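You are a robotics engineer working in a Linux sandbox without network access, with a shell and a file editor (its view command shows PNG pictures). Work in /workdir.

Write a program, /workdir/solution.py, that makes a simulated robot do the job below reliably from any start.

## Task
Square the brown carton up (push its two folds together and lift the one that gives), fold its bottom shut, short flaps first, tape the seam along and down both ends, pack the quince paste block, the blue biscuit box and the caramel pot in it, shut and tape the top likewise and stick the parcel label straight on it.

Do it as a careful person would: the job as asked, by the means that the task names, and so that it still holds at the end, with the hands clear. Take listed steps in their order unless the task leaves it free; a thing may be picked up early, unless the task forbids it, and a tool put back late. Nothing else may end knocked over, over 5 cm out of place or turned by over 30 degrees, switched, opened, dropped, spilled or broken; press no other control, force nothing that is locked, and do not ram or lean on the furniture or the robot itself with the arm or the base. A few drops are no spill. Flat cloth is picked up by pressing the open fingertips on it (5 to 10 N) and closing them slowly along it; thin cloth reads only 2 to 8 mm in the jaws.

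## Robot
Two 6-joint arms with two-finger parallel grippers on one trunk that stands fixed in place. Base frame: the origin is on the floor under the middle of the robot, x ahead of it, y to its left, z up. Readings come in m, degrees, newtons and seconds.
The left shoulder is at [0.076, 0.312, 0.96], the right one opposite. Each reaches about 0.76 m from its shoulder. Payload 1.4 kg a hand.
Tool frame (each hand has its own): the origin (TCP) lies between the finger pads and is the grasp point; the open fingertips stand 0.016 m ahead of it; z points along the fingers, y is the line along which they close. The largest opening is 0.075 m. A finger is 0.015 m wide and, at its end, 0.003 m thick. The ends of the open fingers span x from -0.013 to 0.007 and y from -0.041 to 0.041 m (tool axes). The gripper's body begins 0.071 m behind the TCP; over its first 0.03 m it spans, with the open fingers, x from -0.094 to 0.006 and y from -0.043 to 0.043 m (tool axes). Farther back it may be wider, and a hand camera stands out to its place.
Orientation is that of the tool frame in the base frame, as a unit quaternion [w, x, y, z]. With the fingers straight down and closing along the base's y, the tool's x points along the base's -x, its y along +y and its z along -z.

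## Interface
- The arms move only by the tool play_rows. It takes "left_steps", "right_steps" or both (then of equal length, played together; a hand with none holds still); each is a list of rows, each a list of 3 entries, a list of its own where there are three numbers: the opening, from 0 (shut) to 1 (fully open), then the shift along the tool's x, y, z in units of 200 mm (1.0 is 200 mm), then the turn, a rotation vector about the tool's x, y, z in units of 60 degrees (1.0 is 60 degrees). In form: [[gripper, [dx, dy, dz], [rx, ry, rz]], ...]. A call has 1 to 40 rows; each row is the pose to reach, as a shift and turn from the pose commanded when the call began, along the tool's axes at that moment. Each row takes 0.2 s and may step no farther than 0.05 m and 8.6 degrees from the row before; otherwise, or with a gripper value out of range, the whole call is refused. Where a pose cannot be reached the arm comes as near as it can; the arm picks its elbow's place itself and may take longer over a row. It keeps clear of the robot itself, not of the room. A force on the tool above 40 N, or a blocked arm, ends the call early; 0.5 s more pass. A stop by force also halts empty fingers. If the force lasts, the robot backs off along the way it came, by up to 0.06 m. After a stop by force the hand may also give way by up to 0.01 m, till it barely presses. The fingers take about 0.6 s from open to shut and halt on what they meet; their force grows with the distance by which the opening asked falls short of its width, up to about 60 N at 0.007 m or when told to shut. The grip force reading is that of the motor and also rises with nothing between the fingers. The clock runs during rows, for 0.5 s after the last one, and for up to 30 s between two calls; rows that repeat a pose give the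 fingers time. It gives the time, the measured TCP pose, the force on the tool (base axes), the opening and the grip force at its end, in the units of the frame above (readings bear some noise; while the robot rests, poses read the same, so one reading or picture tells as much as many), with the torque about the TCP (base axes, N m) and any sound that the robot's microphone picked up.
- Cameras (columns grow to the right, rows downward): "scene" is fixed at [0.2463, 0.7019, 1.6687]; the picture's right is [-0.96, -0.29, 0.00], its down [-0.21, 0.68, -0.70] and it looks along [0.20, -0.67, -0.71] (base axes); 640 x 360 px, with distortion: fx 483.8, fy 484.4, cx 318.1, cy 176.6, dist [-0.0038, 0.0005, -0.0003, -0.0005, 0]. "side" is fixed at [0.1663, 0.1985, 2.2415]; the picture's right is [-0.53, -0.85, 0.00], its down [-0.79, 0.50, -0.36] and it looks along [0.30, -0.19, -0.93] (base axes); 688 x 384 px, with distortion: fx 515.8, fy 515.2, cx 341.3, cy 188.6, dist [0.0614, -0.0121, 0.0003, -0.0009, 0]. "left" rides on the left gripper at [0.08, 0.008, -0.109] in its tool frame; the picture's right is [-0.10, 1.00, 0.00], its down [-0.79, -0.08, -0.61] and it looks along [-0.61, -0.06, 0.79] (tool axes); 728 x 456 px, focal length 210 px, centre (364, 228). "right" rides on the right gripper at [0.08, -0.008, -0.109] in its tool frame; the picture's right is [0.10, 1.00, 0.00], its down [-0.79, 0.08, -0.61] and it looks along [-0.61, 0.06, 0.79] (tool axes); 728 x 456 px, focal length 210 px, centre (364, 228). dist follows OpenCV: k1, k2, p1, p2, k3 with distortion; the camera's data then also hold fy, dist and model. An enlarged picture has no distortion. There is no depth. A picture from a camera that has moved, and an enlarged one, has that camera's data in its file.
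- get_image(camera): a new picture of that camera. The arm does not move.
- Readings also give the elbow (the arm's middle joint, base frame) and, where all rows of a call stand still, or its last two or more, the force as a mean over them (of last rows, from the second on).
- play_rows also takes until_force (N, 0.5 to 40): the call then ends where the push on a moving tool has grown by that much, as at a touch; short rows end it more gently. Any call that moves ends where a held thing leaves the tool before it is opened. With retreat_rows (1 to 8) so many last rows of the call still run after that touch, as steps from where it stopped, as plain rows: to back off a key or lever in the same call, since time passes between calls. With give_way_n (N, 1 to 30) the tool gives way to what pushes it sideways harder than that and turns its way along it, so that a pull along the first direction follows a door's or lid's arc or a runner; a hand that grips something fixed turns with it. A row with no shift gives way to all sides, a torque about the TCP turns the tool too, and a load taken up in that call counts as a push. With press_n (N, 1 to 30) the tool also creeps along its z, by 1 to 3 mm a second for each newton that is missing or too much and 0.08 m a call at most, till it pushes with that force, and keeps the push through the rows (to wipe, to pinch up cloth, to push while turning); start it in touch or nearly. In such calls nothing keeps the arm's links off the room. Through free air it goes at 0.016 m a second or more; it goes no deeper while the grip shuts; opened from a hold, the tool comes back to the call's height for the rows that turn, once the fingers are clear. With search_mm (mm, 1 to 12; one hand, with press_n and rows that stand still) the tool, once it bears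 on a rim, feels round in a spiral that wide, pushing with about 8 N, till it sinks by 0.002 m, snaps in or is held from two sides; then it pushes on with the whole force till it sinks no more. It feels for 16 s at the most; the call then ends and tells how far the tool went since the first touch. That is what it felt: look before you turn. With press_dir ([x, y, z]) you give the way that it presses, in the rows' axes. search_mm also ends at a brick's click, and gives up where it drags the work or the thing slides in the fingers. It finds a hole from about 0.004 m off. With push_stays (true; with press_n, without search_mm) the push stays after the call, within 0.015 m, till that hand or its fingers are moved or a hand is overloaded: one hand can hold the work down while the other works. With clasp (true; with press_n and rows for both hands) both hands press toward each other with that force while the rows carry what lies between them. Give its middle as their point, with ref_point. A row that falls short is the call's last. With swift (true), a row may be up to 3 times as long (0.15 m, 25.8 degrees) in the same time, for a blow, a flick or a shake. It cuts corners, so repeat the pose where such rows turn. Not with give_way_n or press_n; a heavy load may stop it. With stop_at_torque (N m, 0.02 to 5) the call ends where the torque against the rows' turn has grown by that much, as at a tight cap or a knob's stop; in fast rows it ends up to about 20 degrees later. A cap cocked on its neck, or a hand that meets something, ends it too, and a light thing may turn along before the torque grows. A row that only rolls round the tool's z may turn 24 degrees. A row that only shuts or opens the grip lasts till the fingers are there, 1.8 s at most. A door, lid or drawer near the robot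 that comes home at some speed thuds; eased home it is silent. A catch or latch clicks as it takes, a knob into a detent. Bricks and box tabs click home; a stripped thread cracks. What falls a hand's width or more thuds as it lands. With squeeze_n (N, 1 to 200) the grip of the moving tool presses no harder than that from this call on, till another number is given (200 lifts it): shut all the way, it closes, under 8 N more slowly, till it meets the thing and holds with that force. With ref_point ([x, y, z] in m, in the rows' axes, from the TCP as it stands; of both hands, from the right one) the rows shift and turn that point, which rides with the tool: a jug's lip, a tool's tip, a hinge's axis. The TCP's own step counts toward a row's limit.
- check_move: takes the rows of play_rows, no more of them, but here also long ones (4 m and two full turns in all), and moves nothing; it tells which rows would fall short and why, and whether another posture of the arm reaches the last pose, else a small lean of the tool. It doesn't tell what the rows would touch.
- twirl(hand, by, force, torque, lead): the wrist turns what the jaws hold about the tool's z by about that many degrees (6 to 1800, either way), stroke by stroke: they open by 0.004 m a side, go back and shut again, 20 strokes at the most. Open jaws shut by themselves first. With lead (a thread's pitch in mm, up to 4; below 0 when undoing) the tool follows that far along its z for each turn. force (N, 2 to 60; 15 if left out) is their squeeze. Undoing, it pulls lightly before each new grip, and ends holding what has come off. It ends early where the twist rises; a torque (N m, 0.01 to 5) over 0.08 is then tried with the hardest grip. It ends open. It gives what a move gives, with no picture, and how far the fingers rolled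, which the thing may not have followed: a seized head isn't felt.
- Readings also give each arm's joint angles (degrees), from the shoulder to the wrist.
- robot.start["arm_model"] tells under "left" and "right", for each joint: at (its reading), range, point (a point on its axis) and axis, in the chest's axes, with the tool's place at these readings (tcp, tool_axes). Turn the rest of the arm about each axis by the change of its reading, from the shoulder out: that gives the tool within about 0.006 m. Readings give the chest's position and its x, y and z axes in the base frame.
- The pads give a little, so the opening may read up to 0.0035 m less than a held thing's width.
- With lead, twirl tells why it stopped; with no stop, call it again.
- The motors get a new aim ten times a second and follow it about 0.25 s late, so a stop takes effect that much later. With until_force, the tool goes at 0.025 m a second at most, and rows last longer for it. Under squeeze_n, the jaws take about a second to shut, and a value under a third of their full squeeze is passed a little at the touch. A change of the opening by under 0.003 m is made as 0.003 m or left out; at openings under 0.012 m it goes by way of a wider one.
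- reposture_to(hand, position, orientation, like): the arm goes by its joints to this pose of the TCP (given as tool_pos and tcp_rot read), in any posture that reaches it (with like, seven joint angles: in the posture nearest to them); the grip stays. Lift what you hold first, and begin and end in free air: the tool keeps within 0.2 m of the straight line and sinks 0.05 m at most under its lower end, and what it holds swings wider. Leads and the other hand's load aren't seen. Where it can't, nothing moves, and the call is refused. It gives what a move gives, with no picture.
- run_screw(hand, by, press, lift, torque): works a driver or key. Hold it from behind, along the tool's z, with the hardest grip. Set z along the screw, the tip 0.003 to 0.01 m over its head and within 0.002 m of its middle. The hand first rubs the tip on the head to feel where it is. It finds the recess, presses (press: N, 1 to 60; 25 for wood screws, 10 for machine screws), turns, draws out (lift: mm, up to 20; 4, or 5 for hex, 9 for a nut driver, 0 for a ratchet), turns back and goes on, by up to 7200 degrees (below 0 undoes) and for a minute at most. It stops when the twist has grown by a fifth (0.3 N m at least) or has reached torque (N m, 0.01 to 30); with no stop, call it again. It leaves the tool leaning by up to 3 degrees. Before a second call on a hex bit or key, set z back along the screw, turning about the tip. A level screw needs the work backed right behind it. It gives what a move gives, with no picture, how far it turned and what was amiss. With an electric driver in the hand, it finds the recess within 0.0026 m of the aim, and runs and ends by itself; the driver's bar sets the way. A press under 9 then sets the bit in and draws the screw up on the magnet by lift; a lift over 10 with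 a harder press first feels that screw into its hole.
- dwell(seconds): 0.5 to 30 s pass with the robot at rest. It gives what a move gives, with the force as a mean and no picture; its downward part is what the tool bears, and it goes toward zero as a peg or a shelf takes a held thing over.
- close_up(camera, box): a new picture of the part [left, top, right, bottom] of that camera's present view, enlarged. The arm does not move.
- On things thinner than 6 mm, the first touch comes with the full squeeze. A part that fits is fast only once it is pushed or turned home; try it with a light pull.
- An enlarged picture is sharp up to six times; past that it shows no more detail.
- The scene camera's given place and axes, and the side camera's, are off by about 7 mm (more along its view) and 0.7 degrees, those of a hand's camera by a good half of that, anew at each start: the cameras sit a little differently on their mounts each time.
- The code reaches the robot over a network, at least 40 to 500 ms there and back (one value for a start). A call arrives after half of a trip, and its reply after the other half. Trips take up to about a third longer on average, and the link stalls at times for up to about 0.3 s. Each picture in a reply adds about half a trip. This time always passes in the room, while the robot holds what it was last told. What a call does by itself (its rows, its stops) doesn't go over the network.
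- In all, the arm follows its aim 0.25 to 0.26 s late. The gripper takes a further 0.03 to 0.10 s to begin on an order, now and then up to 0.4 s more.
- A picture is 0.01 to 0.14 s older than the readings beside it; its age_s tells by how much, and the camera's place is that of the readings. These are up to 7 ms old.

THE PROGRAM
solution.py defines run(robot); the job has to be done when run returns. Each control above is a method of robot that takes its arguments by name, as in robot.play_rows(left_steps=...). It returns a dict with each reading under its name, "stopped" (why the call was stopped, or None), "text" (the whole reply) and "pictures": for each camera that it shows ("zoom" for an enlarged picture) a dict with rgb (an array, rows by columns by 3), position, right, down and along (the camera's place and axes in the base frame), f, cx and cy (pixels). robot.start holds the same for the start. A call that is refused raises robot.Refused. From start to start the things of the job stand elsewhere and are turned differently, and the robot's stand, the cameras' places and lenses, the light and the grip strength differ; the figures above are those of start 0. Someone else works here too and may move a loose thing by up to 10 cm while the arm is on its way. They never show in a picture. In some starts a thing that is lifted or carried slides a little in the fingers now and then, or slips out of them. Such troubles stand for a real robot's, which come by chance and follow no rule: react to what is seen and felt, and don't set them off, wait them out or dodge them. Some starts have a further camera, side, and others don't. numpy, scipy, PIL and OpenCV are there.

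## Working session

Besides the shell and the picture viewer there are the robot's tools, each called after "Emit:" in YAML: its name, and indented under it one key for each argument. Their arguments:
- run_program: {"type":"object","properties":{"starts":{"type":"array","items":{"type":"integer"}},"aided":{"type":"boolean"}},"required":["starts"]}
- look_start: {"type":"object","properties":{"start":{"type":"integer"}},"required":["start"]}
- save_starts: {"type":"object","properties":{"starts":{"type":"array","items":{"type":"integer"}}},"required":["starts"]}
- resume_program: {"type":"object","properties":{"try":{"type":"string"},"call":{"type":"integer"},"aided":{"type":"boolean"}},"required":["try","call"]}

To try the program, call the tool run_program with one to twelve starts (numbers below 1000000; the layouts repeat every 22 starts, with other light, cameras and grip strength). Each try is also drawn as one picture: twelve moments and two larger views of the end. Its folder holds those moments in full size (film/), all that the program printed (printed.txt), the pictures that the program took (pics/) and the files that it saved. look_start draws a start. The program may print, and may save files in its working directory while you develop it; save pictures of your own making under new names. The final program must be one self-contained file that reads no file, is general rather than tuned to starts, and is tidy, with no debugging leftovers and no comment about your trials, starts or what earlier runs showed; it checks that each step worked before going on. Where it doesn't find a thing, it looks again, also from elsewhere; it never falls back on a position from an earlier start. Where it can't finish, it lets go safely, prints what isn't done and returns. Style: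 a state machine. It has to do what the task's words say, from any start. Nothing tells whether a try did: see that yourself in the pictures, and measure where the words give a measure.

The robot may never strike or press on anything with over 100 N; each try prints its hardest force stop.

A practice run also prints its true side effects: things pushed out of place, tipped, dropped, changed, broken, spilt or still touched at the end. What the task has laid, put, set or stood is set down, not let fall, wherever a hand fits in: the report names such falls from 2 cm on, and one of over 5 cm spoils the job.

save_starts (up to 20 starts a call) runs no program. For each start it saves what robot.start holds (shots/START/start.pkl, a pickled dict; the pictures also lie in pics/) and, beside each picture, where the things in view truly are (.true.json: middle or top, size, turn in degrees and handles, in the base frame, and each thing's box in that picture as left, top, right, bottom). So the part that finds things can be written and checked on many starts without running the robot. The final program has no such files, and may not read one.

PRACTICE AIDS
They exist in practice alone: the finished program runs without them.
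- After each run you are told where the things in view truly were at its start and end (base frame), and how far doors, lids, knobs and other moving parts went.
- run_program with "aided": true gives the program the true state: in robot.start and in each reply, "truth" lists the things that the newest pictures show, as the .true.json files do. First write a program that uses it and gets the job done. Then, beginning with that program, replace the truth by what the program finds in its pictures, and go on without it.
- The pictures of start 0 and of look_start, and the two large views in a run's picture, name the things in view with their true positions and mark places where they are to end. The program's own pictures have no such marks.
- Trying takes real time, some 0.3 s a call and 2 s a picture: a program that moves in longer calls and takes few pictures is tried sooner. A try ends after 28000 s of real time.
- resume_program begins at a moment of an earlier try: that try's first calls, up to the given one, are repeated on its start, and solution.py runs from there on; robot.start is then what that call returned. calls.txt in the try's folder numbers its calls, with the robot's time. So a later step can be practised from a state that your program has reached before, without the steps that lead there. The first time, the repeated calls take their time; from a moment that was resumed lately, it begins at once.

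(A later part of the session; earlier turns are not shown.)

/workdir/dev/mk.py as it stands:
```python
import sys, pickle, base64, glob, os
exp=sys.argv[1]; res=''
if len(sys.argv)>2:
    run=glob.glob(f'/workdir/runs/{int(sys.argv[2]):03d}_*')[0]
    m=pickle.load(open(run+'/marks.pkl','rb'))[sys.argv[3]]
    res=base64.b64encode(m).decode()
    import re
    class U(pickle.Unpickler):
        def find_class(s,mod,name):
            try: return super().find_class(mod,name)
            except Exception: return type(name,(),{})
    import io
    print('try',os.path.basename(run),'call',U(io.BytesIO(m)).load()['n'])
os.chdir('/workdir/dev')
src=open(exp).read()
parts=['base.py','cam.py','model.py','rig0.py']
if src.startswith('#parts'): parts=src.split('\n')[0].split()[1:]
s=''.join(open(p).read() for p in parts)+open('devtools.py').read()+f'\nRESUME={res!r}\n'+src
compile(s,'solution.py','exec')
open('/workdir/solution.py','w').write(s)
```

```bash
cd /workdir/src && cat g_goods.py | head -150; cat x8.py; cat devtools.py
```

```text
# ================================================================ handling the goods

PACKING_TILT = {QUINCE: 0, BISCUITS: 0, POT: -30}
CARRYING_TILTS = (-50, -42, -30, -15, 0, 15, 30)
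GOODS_SQUEEZE = 12


def goods_grip(name, tilt):
    """The left hand's pose over a thing's place: it closes across the thing and leans along it."""
    return at_point((0, 0, KINDS[name].size[2] - 0.024), rot(Y, -tilt) @ aim(-Z, X))


def opening_for(thickness):
    return float(np.clip(thickness + 0.025, 0.057, 0.075))


def footprint(name):
    """A thing's outline as balls."""
    length, width, height = KINDS[name].size
    if name == POT:
        return vec((0, 0, height / 2, width / 2))
    return vec(*[(x, y, height / 2, 0.003) for x in np.linspace(-1, 1, 7) * length / 2 for y in np.linspace(-1, 1, 3) * width / 2])


def open_carton(W):
    """The carton with flared short flaps as obstacles."""
    return [block(W, (0, 0, -0.015), (LONG + 0.01, SHORT + 0.01, HIGH + FLAP)), block(W, (0, 0, 0.045), (LONG + 0.09, SHORT, 0.04))]


def surroundings(scene, name):
    """All that a thing and the hand on it have to keep clear of."""
    flat = [block(on_table(scene.tube), (0, 0, 0), (HIGH + 2 * FLAP, LONG + SHORT, 0.02))] if scene.box is None else None
    return scene.obstacles(name) + (flat or open_carton(scene.rim()))


def grasps(rig, name, place, tilts, blocks, spare=0.0):
    """The ways to take a thing, best first, as (its frame, grip); with spare, they allow for a place that is a little off."""
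    ways, hand = [], hand_balls(opening_for(KINDS[name].size[1]))
    for yaw in np.arange(0, 360, 15) if name == POT else (place[2], place[2] + 180):
        for tilt in tilts:
            S, G = on_table((*place[:2], yaw)), goods_grip(name, tilt)
            room = rig.room("left", S @ G)
            if room > 2 + 5 * spare:
                gap = min(clearance(shifted(S @ G, up * Z), hand, blocks) for up in (0, 0.02, 0.05))
                if gap > 0.003 + 0.006 * spare and clearance(S @ G, hand, [TABLE_TOP]) > 0.004:
                    ways.append((min(room, 15) + 1000 * min(gap, 0.02) - abs(tilt) / 5, S, G))
    return [way[1:] for way in sorted(ways, key=lambda way: -way[0])]


def packing_spot(scene):
    """Where the carton stands, with its seam from right to left, to be packed and to have its short flaps folded."""
    return vec(max(0.425, 0.532 - scene.support((0.45, 0))), 0.01, 90)


def opening_spot(scene):
    """Where the flat carton has room for a hand at either fold."""
    return vec(np.clip(scene.places[LABEL][0] - 0.2, 0.42, 0.47), max(-0.11, scene.places[GUN][1] + 0.335), 0, 2)


def out_of_way(scene, name, place, margin=0.0):
    balls = footprint(name)
    return (apply(on_table(place), balls[:, :3])[:, 1] - balls[:, 3]).min() > opening_spot(scene)[1] + 0.275 + margin


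def ready(scene, name, place, spare=0.0):
    """Whether a thing can be taken from there as it has to be held for packing."""
    blocks = scene.obstacles(name) + open_carton(rim_frame(packing_spot(scene), False))
    return bool(grasps(scene.rig, name, place, [PACKING_TILT[name]], blocks, spare))


def far_away(scene, name):
    return norm(scene.places[name][:2] - arm_base("left")[:2]) - 0.45


def lanes(scene, but):
    """The ways along which goods that are out of reach have to be drawn near, as obstacles."""
    blocks = []
    for name in scene.goods(but):
        place, length = scene.places[name], far_away(scene, name)
        if length > 0 and not grasps(scene.rig, name, place, CARRYING_TILTS, []):
            way = heading(vec(*place[:2], 0) - arm_base("left"))
            blocks.append(block(on_table((*place[:2], way)), (-length / 2, 0, 0), (length + 0.06, 0.1, 0.1)))
    return blocks


def free_spots(scene, name, G):
    """Where a thing held with this grip can be set down beside the work area, best first."""
    blocks, here = surroundings(scene, name), scene.places[name]
    taken = blocks + lanes(scene, name)
    roomy = scene.support((0.5, 0.33)) > 0.03
    outward = -1 if name == POT and roomy else 1
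    spots = [vec(x, y, yaw) for x in np.arange(0.28, 0.73, 0.01) for y in np.arange(0.2, 0.46, 0.015) if scene.support((x, y)) > 0.028
             for yaw in range(-90, 270, 30)]
    for spot in sorted(spots, key=lambda s: 2 * abs(s[1] - 0.33) - outward * s[0] + 0.1 * norm(s[:2] - here[:2]) + 0.08 * abs(sind(s[2]))):
        S = on_table(spot)
        if (out_of_way(scene, name, spot, 0.008) and clearance(S, footprint(name), taken) > (0.028 if roomy else 0.016)
                and scene.rig.room("left", S @ G) > 4 and clearance(S @ G, OPEN_HAND, blocks) > 0.008):
            yield spot


def hover(scene, hand, name, choose, width):
    """Brings the open hand over a thing, following it if it has moved; returns the thing's frame and the grip."""
    rig, seen_from_afar = scene.rig, False
    for _ in range(4):
        way = choose(scene.places[name])
        if way is None:
            raise Trouble(f"the {name} can't be taken where it is")
        S, G = way
        rig.travel({hand: width}, **{hand: [rig.eased(hand, shifted(S @ G, up * Z)) for up in (0.16, 0.11)]})
        for low in (False, True):
            before = scene.places[name]
            if low:
                above = rig.eased(hand, shifted(S @ G, 0.045 * Z))
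                rig.move(hand, above)
                rig.settle(**{hand: above})
            found = scene.see(name, [rig.look(hand)]) or seen_from_afar
            moved = scene.places[name] - before
            if not found or norm(moved[:2]) > 0.015 or name != POT and abs(wrap(moved[2], 180)) > 10:
                rig.move(hand, rig.eased(hand, shifted(S @ G, 0.15 * Z)))
                if not found:
                    scene.seek(name)
                    seen_from_afar = near(scene.places[name], before, 0.012, 10)
                break
            S = on_table((*scene.places[name][:2], heading(S[:3, 0]) + (0 if name == POT else wrap(moved[2], 180))))
        else:
            return S, G
    raise Trouble(f"the {name} doesn't stay in its place")


def take(scene, hand, name, choose, thickness, squeeze):
    rig = scene.rig
    S, G = hover(scene, hand, name, choose, opening_for(thickness))
    rig.move(hand, *[rig.eased(hand, shifted(S @ G, up * Z)) for up in (0.04, 0.025)], S @ G, step=0.015)
    rig.settle(within=0.003, **{hand: S @ G})
    rig.jaws(squeeze, **{hand: 0})
    if not 0.76 * thickness < rig.opening(hand) < thickness + 0.005:
        raise Trouble(f"the {name} is not in the jaws")
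    return S, G


def take_goods(scene, name, choose):
    S, G = take(scene, "left", name, choose, KINDS[name].size[1], GOODS_SQUEEZE)

    def put_back():
        scene.rig.travel(carrying=True, left=scene.rig.eased("left", shifted(S @ G, 0.2 * Z)))
        set_down(scene, name, S, G, 0.06)
    scene.put_back["left"] = put_back
    return S, G
import builtins
LOG=open('log.txt','w',buffering=1)
def print(*a,**k): builtins.print(*a,**k,file=LOG)
say=builtins.print
def report(job):
    scene,rig=job.scene,job.rig; th=rig.robot.fresh
    try:
        if scene.box is None: tube_err(scene,'  ',scene.share[0])
        else: box_err(scene,'  ',scene.share[0])
        if scene.share[1]: print('   (wide search %d)'%scene.share[1])
        if scene.box is not None:
            b,z,_=true_box(th,scene.box[2]); F=placed(b[0],b[1],z,b[2])
            if job.done and job.done[-1] in GOODS:
                print('   goods',*[n[0]+fm(1000*apply(inv(F),t['centre']))+'y%.0f t%.0f'%(wrap(t['yaw']-b[2],180),t['tilt']) for n in job.done if n in GOODS for t in [rig.robot.th.get(TRUE_NAME[n])] if t])
            if 'top taped' in job.done and 'parcel label' in th:
                t=th['parcel label']; print('   true label',fm(1000*apply(inv(F),t['centre'])),'yaw%.0f'%wrap(t['yaw']+90-b[2],180),'tilt',t['tilt'],fm(1000*(vec(*t['foot_top_z'])-z)))
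    except Exception as e: print('   report failed',repr(e))
class Stop(Exception): pass
def run(robot):
    scene,rig,extra=begin(robot)
    job=Job.__new__(Job); job.rig,job.scene,job.done,job.tries=rig,scene,[],collections.Counter(); state='survey'; trail=[]
    if extra: state,job.done,job.tries=extra
    if RESUME and abs(robot.start['t']-rig.now['t'])>15:
        rig.note(robot.start); rig.astray=set(HANDS)
        for h in HANDS: rig.sent[h],rig.cmd[h],rig.width[h]=rig.read_pose(h),rig.true_pose(h,rig.joints(h)),rig.opening(h)
        rig.look('scene'); rig.look('left')
        for n in GOODS:
            if n in scene.places and TRUE_NAME[n] in rig.robot.th: scene.places[n]=true_place(rig.robot.th,n)
    tracing=[False]; _play=Rig.play
    def play(self,*a,**k):
        try: _play(self,*a,**k)
        finally:
            if tracing[0] in ('square','drag','stand') and scene.box is None:
                T,sq,fl=true_carton(rig); F=T@inv(FLAT_TO_TUBE); lf=apply(F,(0,.175,0)); rf=apply(F,vec(0,-.035,CARD)+SHORT*vec(0,-cosd(sq),sind(sq)))
                print('  @%d'%rig.robot.n,'lf',fm(1000*(lf-TABLE*Z)),'yaw%.0f sq%.0f tilt%.0f rz%.0f'%(heading(F[:3,0]),sq,math.degrees(math.acos(min(1,F[2,2]))),1000*(rf[2]-TABLE)),'l',fm(1000*(apply(rig.tool('left'),TIP)-lf)),'r',fm(1000*(apply(rig.tool('right'),TIP)-rf)),'o%.0f'%(1000*rig.opening('right')),*[fm(rig.now[h+'_wrist_force']) for h in HANDS],'lean',*['%.0f'%math.degrees(math.asin(rig.tool(h)[1,2])) for h in HANDS])
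            elif tracing[0] and scene.box is None:
                n=rig.robot.n; print('  @%d'%n,*[k[0]+fm(true_place(rig.robot.th,k)*(1000,1000,1)) for k in GOODS],fm(1000*apply(rig.tool('left'),STRAIGHT_EDGE)),fm(rig.now['left_wrist_force']))
            if tracing[0] and scene.box is not None:
                n=rig.robot.n; rig.robot.fresh={}; save_views([rig.zoom(scene.overview,scene.rim()[:3,3],0.17)],'z%03d'%n,dict(rig.robot.fresh))
                try:
                    t,z,tilt=true_box(rig.robot.fresh,scene.box[2]); F=inv(placed(t[0],t[1],z,t[2]))
                    print('  @%d'%n,fm(t*(1000,1000,1,1,1,1,1,1)),'tilt%.0f'%tilt,*[h[0]+fm(1000*apply(F@rig.tool(h),STRAIGHT_EDGE))+'o%.0f'%(1000*rig.opening(h)) for h in HANDS],fm(rig.now['left_wrist_force']))
                except Exception as e: print('  @%d'%n,repr(e))
    Rig.play=play; _go=Rig.go
    def go(self,*st,**k):
        if tracing[0] and 'split' in TRACE:
            for s in st: _go(self,s,**k)
        else: _go(self,*st,**k)
    Rig.go=go
    def wrap_state(name):
        f=getattr(job,name)
        def g():
            if name!='inspect':
                tries=job.tries.copy(); tries[name,len(job.done)]-=1
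                if scene.overview is not None: mark(scene,'%s%d'%(name,rig.robot.n),(name,job.done,tries))
                if name in STOP_AT and trail: raise Stop()
                trail.append(name)
            tracing[0]=name in TRACE and name
            try: r=f()
            except (Trouble,robot.Refused) as e:
                trail.append('!%d[%s]'%(rig.robot.n,str(e)[:60])); status(rig,'\n   at trouble'); save_views([rig.look('scene')],'t%03d'%rig.robot.n,dict(rig.robot.th)); show_truth(rig); raise
            if name=='inspect': report(job)
            if name in ('survey','clear','recover'): things(scene,'  ')
            return r
        setattr(job,name,g)
    for n,f in list(Job.__dict__.items()):
        if callable(f) and n not in ('__init__','work','let_go','unpacked','tried','reach'): wrap_state(n)
    try: job.work(state)
    except Stop: pass
    except Exception: traceback.print_exc(file=LOG); trail.append('CRASH')
    say(' '.join(trail)); say(job.done)


# ---------------------------------------------------------------- DEV ONLY
import pickle, zlib, base64, copy, traceback, time
from PIL import Image
np.set_printoptions(precision=4, suppress=True, linewidth=200)


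class Spy:
    def __init__(self, robot, n):
        self._r = robot; self.n = n; self.start = robot.start; self.Refused = robot.Refused; self.last = None; self.th = {}; self.fresh = {}
    def __getattr__(self, name):
        f = getattr(self._r, name)
        def g(**k):
            r = f(**k); self.n += 1; self.last = r; self.th.update({t['name']: t for t in r.get('truth') or []}); self.fresh.update({t['name']: t for t in r.get('truth') or []} if name in ('get_image', 'close_up') else {})
            extra = [l for l in r['text'].split('\n') if 'left the tool' not in l and not any(l.startswith(p) for p in ('t:', 'left_', 'right_', 'chest', 'taken', 'left joints allow', 'right joints allow', 'stops so far')) and 'times; it has' not in l and not l.startswith('heard: rip')]
            if extra and name not in ('check_move','reposture_to'): print('   [%d %s]' % (self.n, name), ' | '.join(extra).replace('; the commanded pose is now the measured one','')[:200])
            return r
        return g

def plain(o):
    return o
SAVED = {}
def mark(scene, name, extra=None):
    rig = scene.rig; keep = rig.robot; rig.robot = None; ov = scene.overview; rgb = ov.rgb; ov.rgb = None; ov.colours = np.zeros(ov.colours.shape, np.uint8)
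    SAVED[name] = zlib.compress(pickle.dumps(dict(n=keep.n, rig=rig.__dict__, scene={k: v for k, v in scene.__dict__.items() if k not in ('rig', 'overview')}, ov=ov.__dict__, extra=extra)))
    rig.robot = keep; ov.rgb = rgb
    pickle.dump(SAVED, open('marks.pkl', 'wb'))
    print('MARK', name, 't%.0f' % rig.now.get('t'))

def begin(robot):
    st = pickle.loads(zlib.decompress(base64.b64decode(RESUME))) if RESUME else None
    rig = Rig.__new__(Rig)
    spy = Spy(robot, st['n'] if st else 0)
    scene = Scene(rig)
    if st:
        rig.__dict__.update(st['rig']); rig.robot = spy; scene.__dict__.update(st['scene'])
        scene.overview = View.__new__(View); scene.overview.__dict__.update(st['ov'])
    else:
        rig.__init__(spy)
    return scene, rig, (st['extra'] if st else None)

def save(view, name, extra=None):
    Image.fromarray(view.rgb).save(name + '.png'); pickle.dump(dict(T=view.T, f=view.f, c=view.c, camera=view.camera, extra=extra), open(name + '.pkl', 'wb'))

def status(rig, tag='', hands=HANDS):
    out = []
    for h in hands:
        T = rig.tool(h); C = rig.cmd[h]
        out.append('%s p%s e%s %.1fd F%s o%.1f' % (h[0].upper(), fm(T[:3, 3] * 1000), fm((T[:3, 3] - C[:3, 3]) * 1000), angle_between(T, C), fm(rig.now[h+'_wrist_force']), rig.opening(h) * 1000))
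    print(tag, ' | '.join(out))

def fm(v, d=0):
    return '(' + ','.join(('%.' + str(d) + 'f') % a for a in v) + ')'

def zoom_at(rig, camera, p, half, name=None):
    z = rig.zoom(rig.look(camera), p, half)
    if name: save(z, name)
    return z

def truth(rig):
    return {t['name']: t for t in rig.now.get('truth') or []}

def true_carton(th, square=None):
    if not isinstance(th, dict): th = truth(th)
    for n in ('left', 'right', 'back'):
        t = th.get(f'brown carton {n} wall')
        if t: square = t['now'] if n != 'back' else 180 - t['now']
    if square is None: square = 90
    A, B, fl = [], [], {}
    for n, t in th.items():
        w = n.split()
        if n == 'brown carton': A.append(vec(0, 0, -0.07175)); B.append(t['centre'])
        elif n.endswith('wall'):
            m, _, o, _ = wall_frame(w[2], square); A.append(m + o * CARD / 2); B.append(t['centre'])
        elif n.endswith('flap'):
            h, _, d, _, _ = flap_frame(w[2], w[3], t['now'], square); A += [h, h + d * FLAP / 2]; B += [t['pivot'], t['centre']]; fl[w[2], w[3]] = t['now']
    A, B = np.array(A), np.array(B)
    if len(A) < 3: return None, square, fl
    R = Rotation.align_vectors(B - B.mean(0), A - A.mean(0))[0].as_matrix()
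    T = pose(B.mean(0) - R @ A.mean(0), R)
    true_carton.res = np.abs(apply(T, A) - B).max()
    return T, square, fl

def show_truth(rig, tag=''):
    T, sq, fl = true_carton(rig)
    if T is None: print(tag, 'T: ?'); return
    print(tag, 'T: sq%.1f' % sq, ' '.join('%s%s=%.0f' % (k[0][0], k[1][0], v) for k, v in sorted(fl.items()) if abs(v) > 0.9), 'p' + fm(T[:3, 3] * 1000), 'x' + fm(T[:3, 0], 2), 'y' + fm(T[:3, 1], 2))

def view_pose(rig, hand, target, direction, dist, floor=0.80):
    best = None
    for roll in range(0, 360, 10):
        for off in (0, 10, 20, 28):
            for sw in (-30, -15, 0, 15, 30):
                d = rot(X, sw) @ rot(Y, -off) @ Z
                d0 = unit(direction)
                A = aim(d0, rot(d0, roll) @ unit(np.cross(d0, vec(0.3, 0.5, 0.2))))
                R = A @ aim(d, X).T
                T = pose(vec(*target) - d0 * dist - R @ vec(0.08, 0, -0.109), R)
                low = min(apply(T, p)[2] for p in [(0, .045, .016), (0, -.045, .016), (-.094, .045, -.07), (-.094, -.045, -.07), (0.1, 0, -0.11)])
                s = min(rig.room(hand, T), 15) - abs(sw) * 0.1 - max(0, floor - low) * 2000
                if best is None or s > best[0]: best = (s, T)
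    return best

PAL=np.uint8([(120,0,120),(60,90,130),(200,160,100),(255,255,255),(40,40,40),(255,0,0),(0,0,255),(255,200,0),(0,255,0)])
TRUE_NAME={QUINCE:'quince paste block',BISCUITS:'blue biscuit box',POT:'caramel pot',GUN:'red tape gun',LABEL:'parcel label'}; TRUE_NAME.update({l:TRUE_NAME[n] for n,l in ON_SIDE.items()})
def true_place(th,name):
    if name==FLAT:
        T=true_carton(th)[0]@inv(FLAT_TO_TUBE); return vec(T[0,3],T[1,3],heading(T[:3,0]))
    t=th.get(TRUE_NAME[name])
    return vec(np.nan,np.nan,np.nan) if t is None else vec(*t['centre'][:2],t['yaw']+(90 if name==LABEL else 0))
def wrap3(d,kind): return vec(d[0],d[1],wrap(d[2],kind.period))

def save_views(views, name, extra=None):
    pickle.dump(([dict(v.__dict__) for v in views], extra), open(name + '.pkl', 'wb'))
def things(scene, tag=''):
    th = scene.rig.robot.th
    print(tag, ' '.join('%s%s%s' % (n[0].upper(), fm(p * (1000, 1000, 1)), 'e' + fm(wrap3(p - true_place(th, n), KINDS[n]) * (1000, 1000, n != POT))) for n, p in scene.places.items() if n in GOODS))

def tube_err(scene, tag, share=None):
    T, sq, fl = true_carton(scene.rig.robot.fresh); F = T @ inv(FLAT_TO_TUBE)
    t = vec(F[0, 3], F[1, 3], heading(F[:3, 0]), sq)
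    print(tag, 'tube', fm(scene.tube * (1000, 1000, 1, 1)), 'e', fm((scene.tube - t) * (1000, 1000, 1, 1)), 'tilt%.0f' % math.degrees(math.acos(min(1, F[2, 2]))), '' if share is None else 'a%.2f' % share)
def true_box(th, hd):
    T, sq, fl = true_carton(th)
    end = 'top' if T[2, 0] > 0 else 'bottom'; up = T[:3, 0] * np.sign(T[2, 0])
    mid = apply(T, (0, -cosd(sq) * SHORT / 2, 0)) + up * HIGH / 2
    h = hd + wrap(heading(T[:3, 1]) - hd, 180); R = rot(Z, h)
    ang = [fl.get((max(WALLS, key=lambda w: (T[:3, :3] @ wall_frame(w, sq)[2]) @ (R @ d)), end), np.nan) for d in (-Y, X, Y, -X)]
    u = T[:3, :3] @ wall_frame('left', sq)[1]; u = R.T @ u; u = u * np.sign(u[1])
    return vec(mid[0], mid[1], h, math.degrees(math.atan2(u[1], -u[0])), *ang), mid[2], math.degrees(math.acos(min(1, up[2])))
def box_err(scene, tag, share=None):
    t, z, tilt = true_box(scene.rig.robot.fresh, scene.box[2]); k = (1000, 1000, 1, 1, 1, 1, 1, 1)
    print(tag, 'box', fm(t * k), 'e', fm((scene.box - t) * k), ('z%.0f tilt%.0f' % (1000 * z, tilt)) if tilt > 1.5 else '', '' if share is None else 'a%.2f' % share)
_views = Scene.views
def _v(self, *a, **k):
    self.rig.robot.fresh = {}
    v = _views(self, *a, **k); save_views(v, 'v%03d' % self.rig.robot.n, dict(self.rig.robot.fresh)); return v
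Scene.views = _v

GUN_MIDDLE = vec(-0.1415, 0.0505, 0)
def true_roller(scene, G):
    rig = scene.rig; rig.robot.fresh = {}; rig.robot.get_image(camera='scene'); th = rig.robot.fresh
    t = th.get('red tape gun'); S0 = rig.tool('right') @ inv(G)
    if t is None: return '(?)'
    def res(x):
        S = S0 @ pose(x[:3], Rotation.from_rotvec(x[3:]).as_matrix())
        return np.r_[apply(S, GUN_MIDDLE) - t['centre'], apply(S, GUN_MIDDLE + vec(-0.0934, -0.017, 0)) - t['handles'][0],
                     0.001 * (math.degrees(math.acos(S[2, 2])) - t['tilt']), 0.001 * wrap(heading(S[:3, 0]) - t['yaw']) * math.hypot(S[0, 0], S[1, 0]), 0.02 * x[3]]
    x = least_squares(res, np.zeros(6)).x
    b, z, _ = true_box(th, scene.box[2]); S = inv(placed(b[0], b[1], z, b[2])) @ S0 @ pose(x[:3], Rotation.from_rotvec(x[3:]).as_matrix())
    return 'T' + fm([*(1000 * S[:3, 3]), math.degrees(math.atan2(-S[2, 0], S[2, 1])), heading(cross(Z, S[:3, 2])), math.degrees(math.asin(S[2, 2]))])

def true_slide(rig, name, T):
    t = truth(rig).get(TRUE_NAME[name])
    return 'T?' if t is None else 'T' + fm(1000 * (apply(inv(T), t['centre']) - KINDS[name].size[2] / 2 * Z)) + 'tilt%.0f' % t['tilt']
_view = Rig.view
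def _vw(self, reply, camera, name):
    v = _view(self, reply, camera, name)
    if isinstance(self.robot, Spy):
        with open('views.pkl', 'ab') as f: pickle.dump((self.robot.n, {k: x for k, x in v.__dict__.items() if k not in ('rgb', 'colours')}, np.median(self.table_tones[camera], axis=0), truth(self), {h: self.tool(h) for h in HANDS}), f)
    return v
Rig.view = _vw
_follow = Gun.follow
def _fl(self):
    try: _follow(self)
    finally: print(' R' + fm(1000 * self.roller()) + true_roller(self.scene, self.grip))
Gun.follow = _fl
```

```bash
cd /workdir/src && cat i_flaps.py; cat off.py; cat mk.py
```

```text
# ================================================================ folding the flaps
# All in the rim frame. A flap's angle is 0 upright and 90 shut; let go, it springs back by nearly half.

HOOKING_TIP = STRAIGHT_EDGE + 0.018 * Y


def lean_axes(along, across, camera):
    """Fingers that point down, leaning along and across the seam, with the camera at this heading."""
    return aim(vec(math.tan(math.radians(along)), math.tan(math.radians(across)), -1), toward(camera))


def flap_normal(out, a):
    return cosd(a) * out + sind(a) * Z


def on_flap(out, a, along, off=0.0):
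    """A point off the outer face of the flap on the side `out`, so far along from its hinge."""
    hinge = out * (LONG + CARD) / 2 - 0.004 * Z if out[0] else out * (SHORT + CARD) / 2
    return hinge + along * (cosd(a) * Z - sind(a) * out) + (CARD / 2 + off) * flap_normal(out, a)


def from_end(hand, lean):
    s = side_of(hand)
    return rot(X, -lean) @ aim((-s * sind(60), 0, -cosd(60)), s * X)


def arrive(scene, widths, **poses):
    """Brings the hands down to their poses, making sure on the way that the carton is still in its place."""
    rig = scene.rig
    rig.travel(widths, **{h: [rig.eased(h, shifted(T, up * Z)) for up in (0.1, 0.06)] for h, T in poses.items()})
    scene.confirm_carton(list(poses))
    poses = {h: rig.eased(h, T) for h, T in poses.items()}
    rig.go(poses, step=0.015)
    rig.settle(**poses)


def bend_outward(scene, flaps, most, forces):
    """Each hand pushes a flap outward, against the other's push; flaps gives for each its side, its angle and the hand's axes."""
    rig, W = scene.rig, scene.rim()

    def bending(share, off=0.0, force=0.0, up=0.0):
        stage = {}
        for h, (out, first, R) in flaps.items():
            a = first - share * (first + most)
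            T = at_point(on_flap(out, a, 0.054, -0.009 - off) + up * Z, R)
            stage[h] = rig.order(h, W @ T, force * W[:3, :3] @ flap_normal(out, a - 12 * sind(2 * a)))
        return stage
    arrive(scene, {h: 0 for h in HANDS}, **bending(0, 0.02))
    rig.go(*[bending(s, 0, np.interp(s, (0, 0.2, 1), forces)) for s in np.linspace(0, 1, 7)], step=0.008)
    rig.go(bending(0.8), bending(0.45), bending(0.35, 0.005, up=0.07), step=0.012)


def spread_long_flaps(scene):
    """A long flap that leans inward would bar the short ones' way."""
    bend_outward(scene, {"left": (-Y, scene.box[4], lean_axes(-42, 0, 0)), "right": (Y, scene.box[6], lean_axes(42, 0, 180))}, 25, (2, 3, 4))
    scene.box[[4, 6]] = -3


def flare_short_flaps(scene):
    """Makes room for the hand that packs."""
    bend_outward(scene, {h: (side_of(h) * X, scene.box[6 - side_of(h)], lean_axes(-17 * side_of(h), -20, 90 + 16 * side_of(h))) for h in HANDS},
                 78, (2, 4, 5))
    scene.box[[5, 7]] = -34


def fold_short_flaps(scene):
    """The inner finger of each hand folds a short flap; the jaws end astride the far long flap."""
    rig, W = scene.rig, scene.rim()
    first = {"left": scene.box[5], "right": scene.box[7]}

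    def folding(share, off=0.0, push=1.0):
        stage = {}
        for h in HANDS:
            out, R, a = side_of(h) * X, from_end(h, 15), first[h] + share * (105 - first[h])
            point = vec(np.interp(a, (20, 60), (-0.011, 0.006)), np.sign(R[1, 1]) * 0.039, 0.016)
            T = W @ at_point(on_flap(out, a, np.interp(a, (0, 30, 90), (0.052, 0.058, 0.048)), off) - 0.034 * Y, R, point)
            force = push * np.interp(a, (first[h], first[h] + 15, 105), (2, 4.5, 5.5))
            stage[h] = rig.order(h, T, -force * W[:3, :3] @ flap_normal(out, a - 15 * sind(2 * min(a, 90))), point)
        return stage
    arrive(scene, {h: 0.075 for h in HANDS}, **folding(0, 0.02, 0))
    rig.go(*map(folding, np.linspace(0, 1, 10)), step=0.008, turn=4, squeeze_n=20)
    heights = [apply(inv(W) @ rig.tool(h), STRAIGHT_EDGE)[2] for h in HANDS]
    print('   shorts', fm(1000 * np.array(heights)))
    if max(heights) > 0.03:
        raise Trouble("a short flap doesn't go down")


def half_folded(scene):
    """Whether the far long flap already keeps the short ones down."""
    return scene.box[4] > 14 and min(scene.box[[5, 7]]) > 70


def fold_first_flaps(scene):
    """Folds the short flaps, leans the far long flap over them, hands it over to the left fingers and presses it shut."""
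    rig, W = scene.rig, scene.rim()

    def astride(hand, lean, up, x=0.06, force=0.0):
        p = -Y * (SHORT + CARD) / 2 + side_of(hand) * x * X + up * (rot(X, -lean) @ Z)
        return rig.order(hand, W @ at_point(p, from_end(hand, lean), STRAIGHT_EDGE), -force * Z)

    def pressing(a, force=0.0, width=0.022, lean=-6):
        """One fingertip lies on the flap, the other is hooked behind its edge; a steep flap jams unless they lean along with it."""
        R = rot(X, -lean) @ aim((-1, 0, -1), X)
        point = vec(0.006, -np.sign(R[1, 1]) * width / 2, 0.016)
        return rig.order("left", W @ at_point(on_flap(-Y, a, 0.05) + 0.03 * X, R, point), force * (0.3 * cosd(a) * W[:3, 1] - Z), point)
    if half_folded(scene):
        arrive(scene, {h: 0.04 for h in HANDS}, **{h: astride(h, scene.box[4], 0.085) for h in HANDS})
    else:
        fold_short_flaps(scene)
    rig.go(*[{**{h: astride(h, lean, up, force=5) for h in HANDS}, "width": {h: width for h in HANDS}}
             for lean, up, width in ((max(28, scene.box[4]), -0.006, 0.035), (48, 0, 0.016))], step=0.008, turn=4)
    rig.move("right", astride("right", 52, 0.004, force=6), width=0, step=0.008, squeeze_n=25)
    rig.jaws(right=0)
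    if rig.opening("right") < 0.001:
        raise Trouble("the long flap is not in the jaws")
    rig.move("left", astride("left", 46, 0.022, 0.065), astride("left", 44, 0.04, 0.135), width=0.02, step=0.01)
    over = shifted(pressing(46, 0, 0.036), 0.012 * Z)
    rig.move("left", shifted(astride("left", 30, 0.045, 0.135), 0.04 * Z), shifted(over, 0.03 * Z), over, width=0.036, step=0.02)
    rig.settle(left=over)
    rig.go({"left": pressing(48, 2, 0.036)}, {"left": pressing(50, 3), "width": {"left": 0.022}}, {"left": pressing(52, 9)}, step=0.006)
    rig.jaws(right=0.02)
    rig.move("right", astride("right", 52, 0.045, 0.135), shifted(astride("right", 40, 0.045, 0.14), 0.05 * Z), step=0.01)
    if apply(inv(W) @ rig.tool("left"), STRAIGHT_EDGE)[2] < -0.008:
        raise Trouble("the fingers have slid off the long flap")
    rig.go(*[{"left": pressing(a, force, width, lean), "width": {"left": width}} for a, force, width, lean in
             ((60, 9, 0.022, 4), (72, 9, 0.022, 17), (80, 10, 0.03, 12), (90, 14, 0.03, -3))], step=0.008, turn=4)
    rig.wait(3)
    rig.move("left", pressing(85, 0, 0.036), pressing(55, 0, 0.036), shifted(pressing(45, 0, 0.036), 0.06 * Z), width=0.036, step=0.012)
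    scene.box[4:] = ONE_FOLDED


def flap_pinch(a):
    """The right hand's pose on the left long flap, which leans by this angle."""
    return turned(pose((-0.085, 0.072, 0.04), lean_axes(40, 0, 180)), X, a, vec(0, 0.072, 0))


def on_left_flap(a, lean=0.0):
    """The left hand over that flap: one fingertip lies on it, the other is hooked behind its edge."""
    return at_point(on_flap(Y, a, 0.05) + 0.01 * X, rot(X, lean) @ aim(toward(-35, 47), -Z), HOOKING_TIP)


def slide_way(scene, spot):
    """The carton's poses on its way to a spot; it stays near the robot as long as it can."""
    here, change = scene.box[:3], spot - scene.box[:3]
    return [rim_frame(here + change * (s ** 4 if change[0] > 0 else s, s, s), scene.legs) for s in np.linspace(0.1, 1, 10)]


def carry_by_flap(scene, spot, G):
    """Slides and turns the carton to a spot with the grip G on the upright long flap on its left, and keeps hold of that."""
    rig, W, goal = scene.rig, scene.rim(), rim_frame(spot, scene.legs)
    before = rig.eased("right", W @ G @ pose(-0.075 * Z))
    rig.travel({"right": 0.04}, right=[rig.eased("right", shifted(before, 0.05 * Z)), before])
    scene.confirm_carton(["right"])
    rig.move("right", W @ G, step=0.015)
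    rig.settle(right=W @ G)
    rig.jaws(40, right=0)
    if rig.opening("right") < 0.001:
        raise Trouble("the flap is not in the jaws")
    rig.move("right", *[T @ G for T in slide_way(scene, spot)], step=0.02, turn=6, carrying=True)
    rig.settle(right=goal @ G)
    scene.box = vec(*spot, *scene.box[3:])


def fold_second_long_flap(scene):
    """Leans the flap that the right hand holds, hands it over to the left fingers and presses it shut."""
    rig, W = scene.rig, scene.rim()

    def pressing(a, force=0.0, lean=-10.0, up=0.0):
        return rig.order("left", shifted(W @ on_left_flap(a, lean), up * Z), -force * Z, HOOKING_TIP)
    rig.move("right", *[rig.order("right", W @ flap_pinch(a), -min(8, 4 + a / 8) * Z) for a in np.linspace(scene.box[6], 42, 6)], step=0.01, turn=4)
    slid = apply(rig.tool("right") @ inv(flap_pinch(0)), on_flap(Y, 0, 0.05)) - apply(W, on_flap(Y, 41, 0.05))
    print('slid', fm(1000 * slid))
    W = shifted(W, (slid @ W[:3, 1]) * W[:3, 1])
    over = pressing(41, up=slid[2] + 0.016)
    rig.travel({"left": 0.036}, left=[rig.eased("left", shifted(over, 0.06 * Z - 0.03 * W[:3, 0] + 0.03 * W[:3, 1])), over])
    rig.settle(left=over)
    rig.move("left", pressing(41, 2), pressing(45, 10), step=0.008)
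    rig.move("right", W @ flap_pinch(42), step=0.01)
    rig.jaws(right=0.014)
    rig.move("right", *[rig.eased("right", W @ shifted(flap_pinch(41), d)) for d in (vec(-0.025, -0.004, 0.008), vec(-0.06, -0.015, 0.025), vec(-0.06, -0.05, 0.07))], step=0.012)
    rig.move("left", pressing(52, 10, -2), pressing(63, 9, 8), pressing(76, 9, 5), pressing(90, 13, 0), step=0.008, turn=4)
    rig.wait(3)
    rig.move("left", pressing(85, 0, 0), pressing(55, 0, 0), pressing(45, 0, 0, 0.06), step=0.012)
    scene.box[4:] = FOLDED
import os,pickle,json,glob,sys
for p in sorted(glob.glob('/workdir/src/?_*.py'))+['/workdir/src/devtools.py']: exec(compile(open(p).read(),p,'exec'))
def start(i): return pickle.load(open(f'/workdir/shots/{i}/start.pkl','rb'))
def true0(i):
    th={}
    for f in glob.glob(f'/workdir/shots/{i%22}/pics/*.true.json')+glob.glob(f'/workdir/shots/{i%22+22}/pics/*.true.json'):
        for t in json.load(open(f))['things']: th.setdefault(t['name'],t)
    return th
def rundir(n):
    a=str(n).split(':'); return glob.glob(f'/workdir/runs/{int(a[0]):03d}_'+('start'+a[1] if len(a)>1 else '*'))[0]
def loadv(n,name):
    b=rundir(n)+'/'+name
    v=View.__new__(View); v.camera='scene'; v.__dict__.update(pickle.load(open(b+'.pkl','rb'))); v.rgb=np.array(Image.open(b+'.png').convert('RGB')); return v
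def loadp(path):
    d=json.load(open(path.replace('.png','.json'))); d['rgb']=np.array(Image.open(path).convert('RGB')); return View(d,path.split('_')[-1][:-4])
def ortho(v,origin,ex,ey,xr,yr,res,grid=0.02):
    """image columns along ex, rows along -ey"""
    xs=np.arange(xr[0],xr[1],res); ys=np.arange(yr[1],yr[0],-res)
    P=np.asarray(origin)+xs[None,:,None]*ex+ys[:,None,None]*ey
    uv=v.project(P).astype('f4'); im=cv2.remap(v.rgb,uv[...,0],uv[...,1],cv2.INTER_LINEAR)
    im=np.clip((im/255.)**0.7*255*1.15,0,255).astype('u1')
    if grid:
        for g in np.arange(math.ceil(xr[0]/grid),xr[1]/grid):
            c=int(round((g*grid-xr[0])/res))
            if c<im.shape[1]: im[::5,c]=(255,255,0); cv2.putText(im,'%d'%round(g*grid*1000),(c+1,10),0,0.35,(255,255,255),1)
        for g in np.arange(math.ceil(yr[0]/grid),yr[1]/grid):
            r=int(round((yr[1]-g*grid)/res))
            if r<im.shape[0]: im[r,::5]=(255,255,0); cv2.putText(im,'%d'%round(g*grid*1000),(1,r-1),0,0.35,(255,255,255),1)
    return im
def put(ims,cols=2,out='/tmp/m.png'):
    h=max(i.shape[0] for i in ims); w=max(i.shape[1] for i in ims)
    W=np.zeros((h*((len(ims)+cols-1)//cols),w*cols,3),'u1')
    for j,i in enumerate(ims): W[(j//cols)*h:(j//cols)*h+i.shape[0],(j%cols)*w:(j%cols)*w+i.shape[1]]=i if i.ndim==3 else i[...,None]
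    Image.fromarray(W).save(out)
def mkview(d):
    v=View.__new__(View); v.__dict__.update(d); return v
def survey(n):
    V,th=pickle.load(open(rundir(n)+'/survey.pkl','rb')); return [mkview(d) for d in V],th
def line(im,v,P,col,closed=True):
    P=np.asarray(P)
    if (apply(inv(v.T),P)[:,2]>0.03).all(): cv2.polylines(im,[np.int32(np.clip(v.project(P),-3000,3000)*16)],closed,col,1,cv2.LINE_AA,4)
def draw_truth(v,th):
    im=v.rgb.copy()
    for n,t in th.items():
        if 'carton' in n or 'size' not in t or 'gun' in n or 'feeder' in n: continue
        s=vec(*t['size'])/2; R=rot(Z,t['yaw']); c=np.array(t['centre'])
        line(im,v,[c+R@(s*(a,b,1)) for a,b in ((1,1),(1,-1),(-1,-1),(-1,1))],(0,255,0))
    C,sq,fl=true_carton(th)
    for w,e in FLAPS:
        if w in ('back','left') or sq>20:
            h,a,d,n,wd=flap_frame(w,e,fl.get((w,e),0),sq); line(im,v,apply(C,[h+a*wd/2,h+a*wd/2+d*FLAP,h-a*wd/2+d*FLAP,h-a*wd/2]),(255,255,0))
    return im
def state(n,markname):
    st=pickle.loads(zlib.decompress(pickle.load(open(rundir(n)+'/marks.pkl','rb'))[markname]))
    rig=Rig.__new__(Rig); rig.__dict__.update(st['rig']); scene=Scene(rig); scene.__dict__.update(st['scene']); scene.overview=mkview(st['ov'])
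    s0=start(0); rig.seat={h:inv(forward(h,np.delete(s0[h+'_joint angles'],2)))@View(s0['pictures'][h],h).T for h in HANDS}
    return scene,rig
def rebuild(rig,path,camera=None):
    v=loadp(path); cam=v.camera=camera or v.camera; zoomed='zoom' in path
    if cam in HANDS:
        v.seat=rig.seat[cam]; v.joints=inverse(cam,v.T@inv(v.seat)); v.T=rig.true_pose(cam,v.joints)@rig.mount[cam]@v.seat
    else: v.T=rig.mount[cam]@v.seat
    v.colours=colours_of(v.rgb,np.median(rig.table_tones[cam],axis=0) if hasattr(rig,'table_tones') else rig.table_tone[cam]); return v
def pics(n,cam): return sorted(glob.glob(f'{rundir(n)}/pics/*_{cam}.png'))
def drawn(v,bodies,cls=False):
    im=PAL[v.colours].copy() if cls else v.rgb.copy(); o=outline(v,v.T,bodies)
    if o:
        for p in o[3]: cv2.circle(im,tuple(np.int32(np.round(p))),1,(0,255,0),-1)
    return im
def shot_index(run):
    calls=[l.split() for l in open(rundir(run)+'/calls.txt') if l[0].isdigit()]
    ns=[int(c[0]) for c in calls if c[-1] in ('get_image','close_up')]
    fs=sorted((p for p in glob.glob(rundir(run)+'/pics/*.png') if not os.path.basename(p).startswith('000_')),key=lambda p:int(os.path.basename(p).split('_')[0]))
    return dict(zip(ns[len(ns)-len(fs):],fs))
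def shot(rig,run,call):
    p=shot_index(run)[call]; return rebuild(rig,p,'scene' if 'zoom' in p else None)
def bright(im): return np.clip((im/255.)**0.75*255,0,255).astype('u1')

_AV={}
def allviews(run):
    if run not in _AV:
        D={}; f=open(rundir(run)+'/views.pkl','rb')
        try:
            while True: r=pickle.load(f); D[r[0]]=r[1:]
        except EOFError: pass
        fs=sorted((p for p in glob.glob(rundir(run)+'/pics/*.png') if not os.path.basename(p).startswith('000_')),key=lambda p:int(os.path.basename(p).split('_')[0]))
        _AV[run]=D,shot_index(run)
    return _AV[run]
def getview(run,n):
    D,I=allviews(run); d,tone,th,tools=D[n]; v=mkview(d); v.rgb=loadp(I[n]).rgb; v.colours=colours_of(v.rgb,tone); v.th,v.tools=th,tools; return v
def layouts():
    out={}
    for d in sorted(glob.glob('/workdir/runs/*_start*')):
        r,s=os.path.basename(d).split('_start')
        if int(r)<77 or not os.path.exists(d+'/marks.pkl'): continue
        m=[k for k in pickle.load(open(d+'/marks.pkl','rb')) if k.startswith('clear3')]
        if m: out[int(s)%22]=(r+':'+s,m[0])
    return dict(sorted(out.items()))
import zlib, sys, pickle, base64, glob, os, io
exp=sys.argv[1]; res=''
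if len(sys.argv)>2:
    a=sys.argv[2].split(':'); run=glob.glob(f'/workdir/runs/{int(a[0]):03d}_'+('start'+a[1] if len(a)>1 else '*'))[0]
    m=pickle.load(open(run+'/marks.pkl','rb'))[sys.argv[3]]
    res=base64.b64encode(m).decode()
    class U(pickle.Unpickler):
        def find_class(s,mod,name):
            try: return super().find_class(mod,name)
            except Exception: return type(name,(),{})
    print('try',os.path.basename(run),'call',U(io.BytesIO(zlib.decompress(m))).load()['n'])
os.chdir('/workdir/src')
s=''.join(open(p).read() for p in sorted(glob.glob('?_*.py')))
if exp!='final': s+=open('devtools.py').read()+f'\nRESUME={res!r}\n'+open(exp).read()+'STOP_AT=%r;TRACE=%r\n'%(os.environ.get('STOP','').split(','),os.environ.get('TRACE','').split(','))
compile(s,'solution.py','exec')
open('/workdir/solution.py','w').write(s)
```

```bash
cd /workdir/runs; for s in 34 31; do echo "== $s"; awk '/MARK second_flap/{c++} c>=2 || ("'$s'"=="31" && c>=1)' 095_start$s/log.txt | cut -c1-700 | head -60; done
```

```text
== 34
MARK second_flap412 t686
   spot (0.50,-0.25,-20.00) -0.3
   confirm (0,2,-0) 0.93
slid (7,-11,6)
   box (502,-271,-24,90,49,87,51,87) e (2,-1,0,0,3,-1,-0,-1)  a0.96
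   goods c(-63,-4,-72)y31 t0 b(39,-3,-75)y-0 t4 q(16,-1,-37)y-0 t4
MARK tape440 t743
 slid (-0.2,-0.5,-2.0) [[78. 11.]] R(124,-150,32)T(121,-157,35,49,0,-1)
   confirm (-0,1,1) 0.90
   [460 play_rows] stopped in row 38 (left hand): the arm was blocked (hand on something outside)

   at trouble L p(461,-251,897) e(0,0,0) 0.0d F(-4,6,3) o29.3 | R p(457,-422,1026) e(-3,-7,-49) 12.3d F(0,0,-3) o21.8
 T: sq89.6 bb=90 bt=64 fb=90 ft=64 lb=90 lt=88 rt=88 p(501,-271,792) x(-0.00,0.00,1.00) y(-0.91,0.40,-0.00)
tape: stopped in row 38 (left hand): the arm was blocked (hand on something outside); the commanded pose is now the measured one
   taped (0.0,0.0,0.0,0.0,0.0,0.0,0.0,0.0,0.0,0.0,0.0,0.0)
   box (501,-271,-24,90,52,87,52,87) e (2,-1,0,-0,2,-2,-1,-6)  a0.96
   goods c(-63,-4,-72)y31 t0 b(39,-3,-75)y-0 t4 q(16,0,-37)y-0 t4
MARK tape477 t804
 slid (-1.4,0.6,-1.9) [[81. 11.]] R(120,-150,29)T(117,-155,32,49,0,-1)
   confirm (0,1,1) 0.92
   hold (-56,6,2)
   held box (501,-271,-24,90,90,90,90,90) e (2,-1,0,-0,-0,0,-0,0)  
   seen (-2,0,1)
 slid (-0.4,0.3,-1.1) [[80. 11.]] R(141,4,-36)T(141,1,-31,80,1,-1)
 130,-44(129,2,-46)0 120,-44(121,3,-43)1 120,-44(121,0,-42)1 120,-30(121,-1,-32)2 120,-14(120,-1,-8)3 120,-14(121,-2,-14)3   [509 play_rows] stopped in row 5 (left hand): the arm was blocked (hand on something outside)

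   at trouble L p(466,-248,892) e(0,0,0) 0.0d F(-4,5,5) o31.2 | R p(613,-326,1012) e(0,0,-0) 0.0d F(2,-1,-3) o21.8
 T: sq89.6 bb=90 bt=69 fb=90 ft=66 lb=90 lt=88 rt=88 p(501,-271,792) x(-0.00,0.00,1.00) y(-0.91,0.40,-0.00)
tape: stopped in row 5 (left hand): the arm was blocked (hand on something outside); the commanded pose is now the measured one
   [514 play_rows] heard: snap
   taped (0.0,0.0,0.0,0.0,0.0,0.0,0.0,0.0,0.0,0.0,0.0,0.0)
   box (501,-271,-24,90,52,87,52,87) e (2,-1,0,0,2,-7,-0,-5)  a0.96
   goods c(-63,-4,-72)y31 t0 b(39,-3,-75)y-0 t4 q(15,-0,-37)y-0 t4
MARK tape526 t880
 slid (-0.2,0.7,-2.2) [[76. 11.]] R(122,-148,29)T(120,-154,32,49,1,-1)
   confirm (0,1,1) 0.91
   hold (-55,6,3)
   held box (501,-271,-24,90,90,90,90,90) e (2,-1,0,0,-0,0,-0,0)  
   seen (-3,0,1)
 slid (-1.4,0.8,1.0) [[78. 10.]] R(140,2,-35)T(144,-3,-29,79,1,-1)
 130,-44(129,0,-47)0 120,-44(121,2,-43)1 120,-44(121,1,-43)1 120,-30(121,-0,-30)2 120,-14(121,-0,-13)3   [557 play_rows] stopped in row 5 (left hand): the arm was blocked (hand on something outside)

   at trouble L p(466,-250,894) e(0,0,0) 0.0d F(-2,5,5) o30.1 | R p(612,-328,1010) e(-0,-0,-0) 0.0d F(1,-1,-4) o21.8
 T: sq89.6 bb=90 bt=67 fb=90 ft=64 lb=90 lt=88 rt=88 p(501,-271,792) x(-0.00,0.00,1.00) y(-0.91,0.40,-0.00)
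tape: stopped in row 5 (left hand): the arm was blocked (hand on something outside); the commanded pose is now the measured one
   [562 play_rows] heard: snap
   taped (0.0,0.0,0.0,0.0,0.0,0.0,0.0,0.0,0.0,0.0,0.0,0.0)
   box (501,-271,-24,90,52,87,52,87) e (2,-1,0,0,2,-5,-1,-5)  a0.96
   goods c(-63,-4,-72)y31 t0 b(38,-3,-75)y-0 t4 q(15,0,-37)y-0 t4
MARK tape574 t955
 slid (-1.9,0.5,-2.7) [[77. 11.]] R(120,-150,30)T(118,-155,32,49,0,-1)
   confirm (0,1,1) 0.92
   hold (-55,4,5)
   held box (501,-271,-24,90,90,90,90,90) e (2,-1,0,0,-0,0,-0,0)  
   seen (-2,-0,1)
 slid (0.9,0.5,0.5) [[76. 10.]] R(141,-0,-40)T(142,-4,-35,79,1,-1)
 130,-44(130,-1,-45)0 120,-44(121,1,-44)1 120,-44(121,1,-44)1 120,-30(121,-0,-34)2 120,-14(121,-0,-8)3 120,-14(121,-0,-12)3   [605 play_rows] stopped in row 5 (left hand): the arm was blocked (hand on something outside)

   at trouble L p(464,-250,894) e(-0,-0,0) 0.0d F(-3,4,4) o29.0 | R p(612,-327,1013) e(-0,-0,-0) 0.0d F(1,-0,-3) o21.8
 T: sq89.6 bb=90 bt=67 fb=90 ft=65 lb=90 lt=88 rt=88 p(501,-271,792) x(0.00,0.00,1.00) y(-0.91,0.40,-0.00)
== 31
MARK second_flap164 t271
   spot (0.45,-0.29,-26.00) -4.7
   confirm (-0,-1,0) 0.84
slid (-1,2,-1)
   box (445,-285,-27,90,49,87,50,87) e (3,0,0,-1,-6,-10,1,-1)  a0.88
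   (wide search 1)
MARK tape191 t321
 slid (2.3,0.7,6.2) [[83.  3.]] R(121,-149,28)T(120,-163,30,49,-0,-0)
   confirm (-1,3,0) 0.90
   hold (-55,4,3)
   held box (444,-286,-26,90,90,90,90,90) e (4,1,-1,-1,-0,0,-0,0)  
   seen (2,-3,2)
 slid (-1.3,0.7,6.8) [[72.  1.]] R(139,2,-34)T(142,-12,-31,78,-1,-0)
 130,-44(129,2,-47)0 120,-44(118,4,-42)1 120,-44(118,1,-42)1 120,-30(118,0,-28)2 120,-14(120,-0,-13)3 120,-12(120,-1,-12)3 124,22(124,-1,24)3 102,22(102,-0,19)3 100,14(101,-7,12)3 80,14(100,-6,12)3 60,14(71,-2,12)3 45,14(50,-1,12)3 slid (0.9,0.3,7.4) [[75.  3.]] R(49,-1,12)T(48,-15,14,70,0,2)
   [233 play_rows] heard: snap
 20,14(14,1,12)3 -10,14(-17,1,12)4 -40,14(-47,-1,10)4 -70,14(-74,-0,9)5 -88,14(-90,-0,9)6 -100,20(-111,10,11)6 slid (-0.1,-0.1,7.1) [[68. 16.]] R(-111,10,11)T(-110,-6,11,44,0,-1)
 -129,18(-124,1,20)6 -126,-32(-126,-1,-30)6 -118,-33(-121,-1,-34)6 -120,-32(-121,1,-32)6 -120,-32(-120,1,-31)6 -120,-32(-120,1,-31)6 -120,-32(-116,-1,-29)6 -120,-32(-91,-13,-13)6
   at trouble L p(455,-226,934) e(65,-91,171) 35.6d F(-2,1,19) o0.0 | R p(238,-189,1045) e(-17,13,-54) 21.3d F(-6,4,-1) o21.8
 T: sq89.9 bb=90 fb=90 lb=90 rb=90 p(466,-298,861) x(0.00,-0.00,-1.00) y(0.93,-0.36,0.00)
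tape: the tape doesn't stick
   [253 play_rows] heard: snap
   taped (1.0,1.0,1.0,1.0,1.0,0.0,0.0,0.0,0.0,0.0,0.0,0.0)
   box (465,-298,-21,90,90,90,90,90) e (2,1,0,0,-37,-7,-28,-7)  a0.92
MARK tape265 t460
 slid (1.0,0.4,11.1) [[70.  0.]] R(121,-149,30)T(119,-154,31,49,1,-2)

   at trouble L p(334,273,1060) e(2,-1,0) 0.6d F(0,1,1) o15.0 | R p(430,-447,1116) e(-1,-3,-27) 6.3d F(2,-3,-3) o21.8
 T: sq89.9 bb=90 fb=90 lb=90 lt=1 rb=90 p(465,-298,861) x(-0.00,-0.00,-1.00) y(0.93,-0.36,-0.00)
tape: the gun has slipped
   taped (1.0,1.0,1.0,1.0,1.0,0.0,0.0,0.0,0.0,0.0,0.0,0.0)
   box (465,-298,-21,90,90,90,90,90) e (1,1,0,0,-37,-8,-25,-9)  a0.94
MARK tape295 t503
 slid (2.3,-0.0,5.9) [[78.  2.]] R(120,-148,28)T(118,-154,31,48,1,-1)
   confirm (7,-2,1) 0.57
   [313 play_rows] stopped in row 39 (left hand): the arm was blocked (hand on something outside)

   at trouble L p(418,-267,944) e(0,-0,-0) 0.0d F(-4,6,0) o29.8 | R p(424,-448,1097) e(-5,-5,-47) 12.3d F(-0,1,-5) o21.8
 T: sq89.9 bb=90 fb=90 lb=90 rb=90 p(466,-298,861) x(0.00,0.00,-1.00) y(0.93,-0.36,0.00)
tape: stopped in row 39 (left hand): the arm was blocked (hand on something outside); the commanded pose is now the measured one
   taped (1.0,1.0,1.0,1.0,1.0,0.0,0.0,0.0,0.0,0.0,0.0,0.0)
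   box (465,-298,-21,90,90,90,90,90) e (2,1,0,0,-34,-7,-26,-9)  a0.91
MARK tape330 t561
 slid (1.8,0.6,10.7) [[66.  0.]] R(121,-151,29)T(120,-144,30,49,3,-3)

   at trouble L p(335,274,1060) e(2,0,0) 0.4d F(2,-0,1) o44.8 | R p(430,-442,1117) e(-1,-4,-27) 6.6d F(1,-1,-4) o21.8
 T: sq89.9 bb=90 fb=90 lb=90 lt=1 rb=90 p(465,-298,861) x(0.00,-0.00,-1.00) y(0.93,-0.35,0.00)
tape: the gun has slipped
   taped (1.0,1.0,1.0,1.0,1.0,0.0,0.0,0.0,0.0,0.0,0.0,0.0)
   box (465,-298,-21,90,90,90,90,90) e (1,1,1,0,-36,-7,-20,-9)  a0.93
MARK tape360 t604
 slid (1.6,0.1,9.4) [[64.  5.]] R(120,-150,29)T(120,-143,30,48,2,-3)

   at trouble L p(332,274,1059) e(-1,1,-0) 0.2d F(1,1,0) o59.8 | R p(432,-439,1115) e(-1,-4,-27) 6.5d F(1,-2,-4) o21.8
 T: sq89.9 bb=90 fb=90 lb=90 lt=1 rb=90 p(465,-298,861) x(0.00,-0.00,-1.00) y(0.93,-0.35,0.00)
tape: the gun has slipped
   taped (1.0,1.0,1.0,1.0,1.0,0.0,0.0,0.0,0.0,0.0,0.0,0.0)
   box (465,-298,-21,90,90,90,90,90) e (1,1,0,0,-37,-7,-19,-9)  a0.92
MARK tape391 t646
 slid (-1.9,-0.1,3.5) [[80. 13.]] R(121,-149,31)T(119,-150,33,48,-1,-2)
   confirm (10,-4,2) 0.54
```

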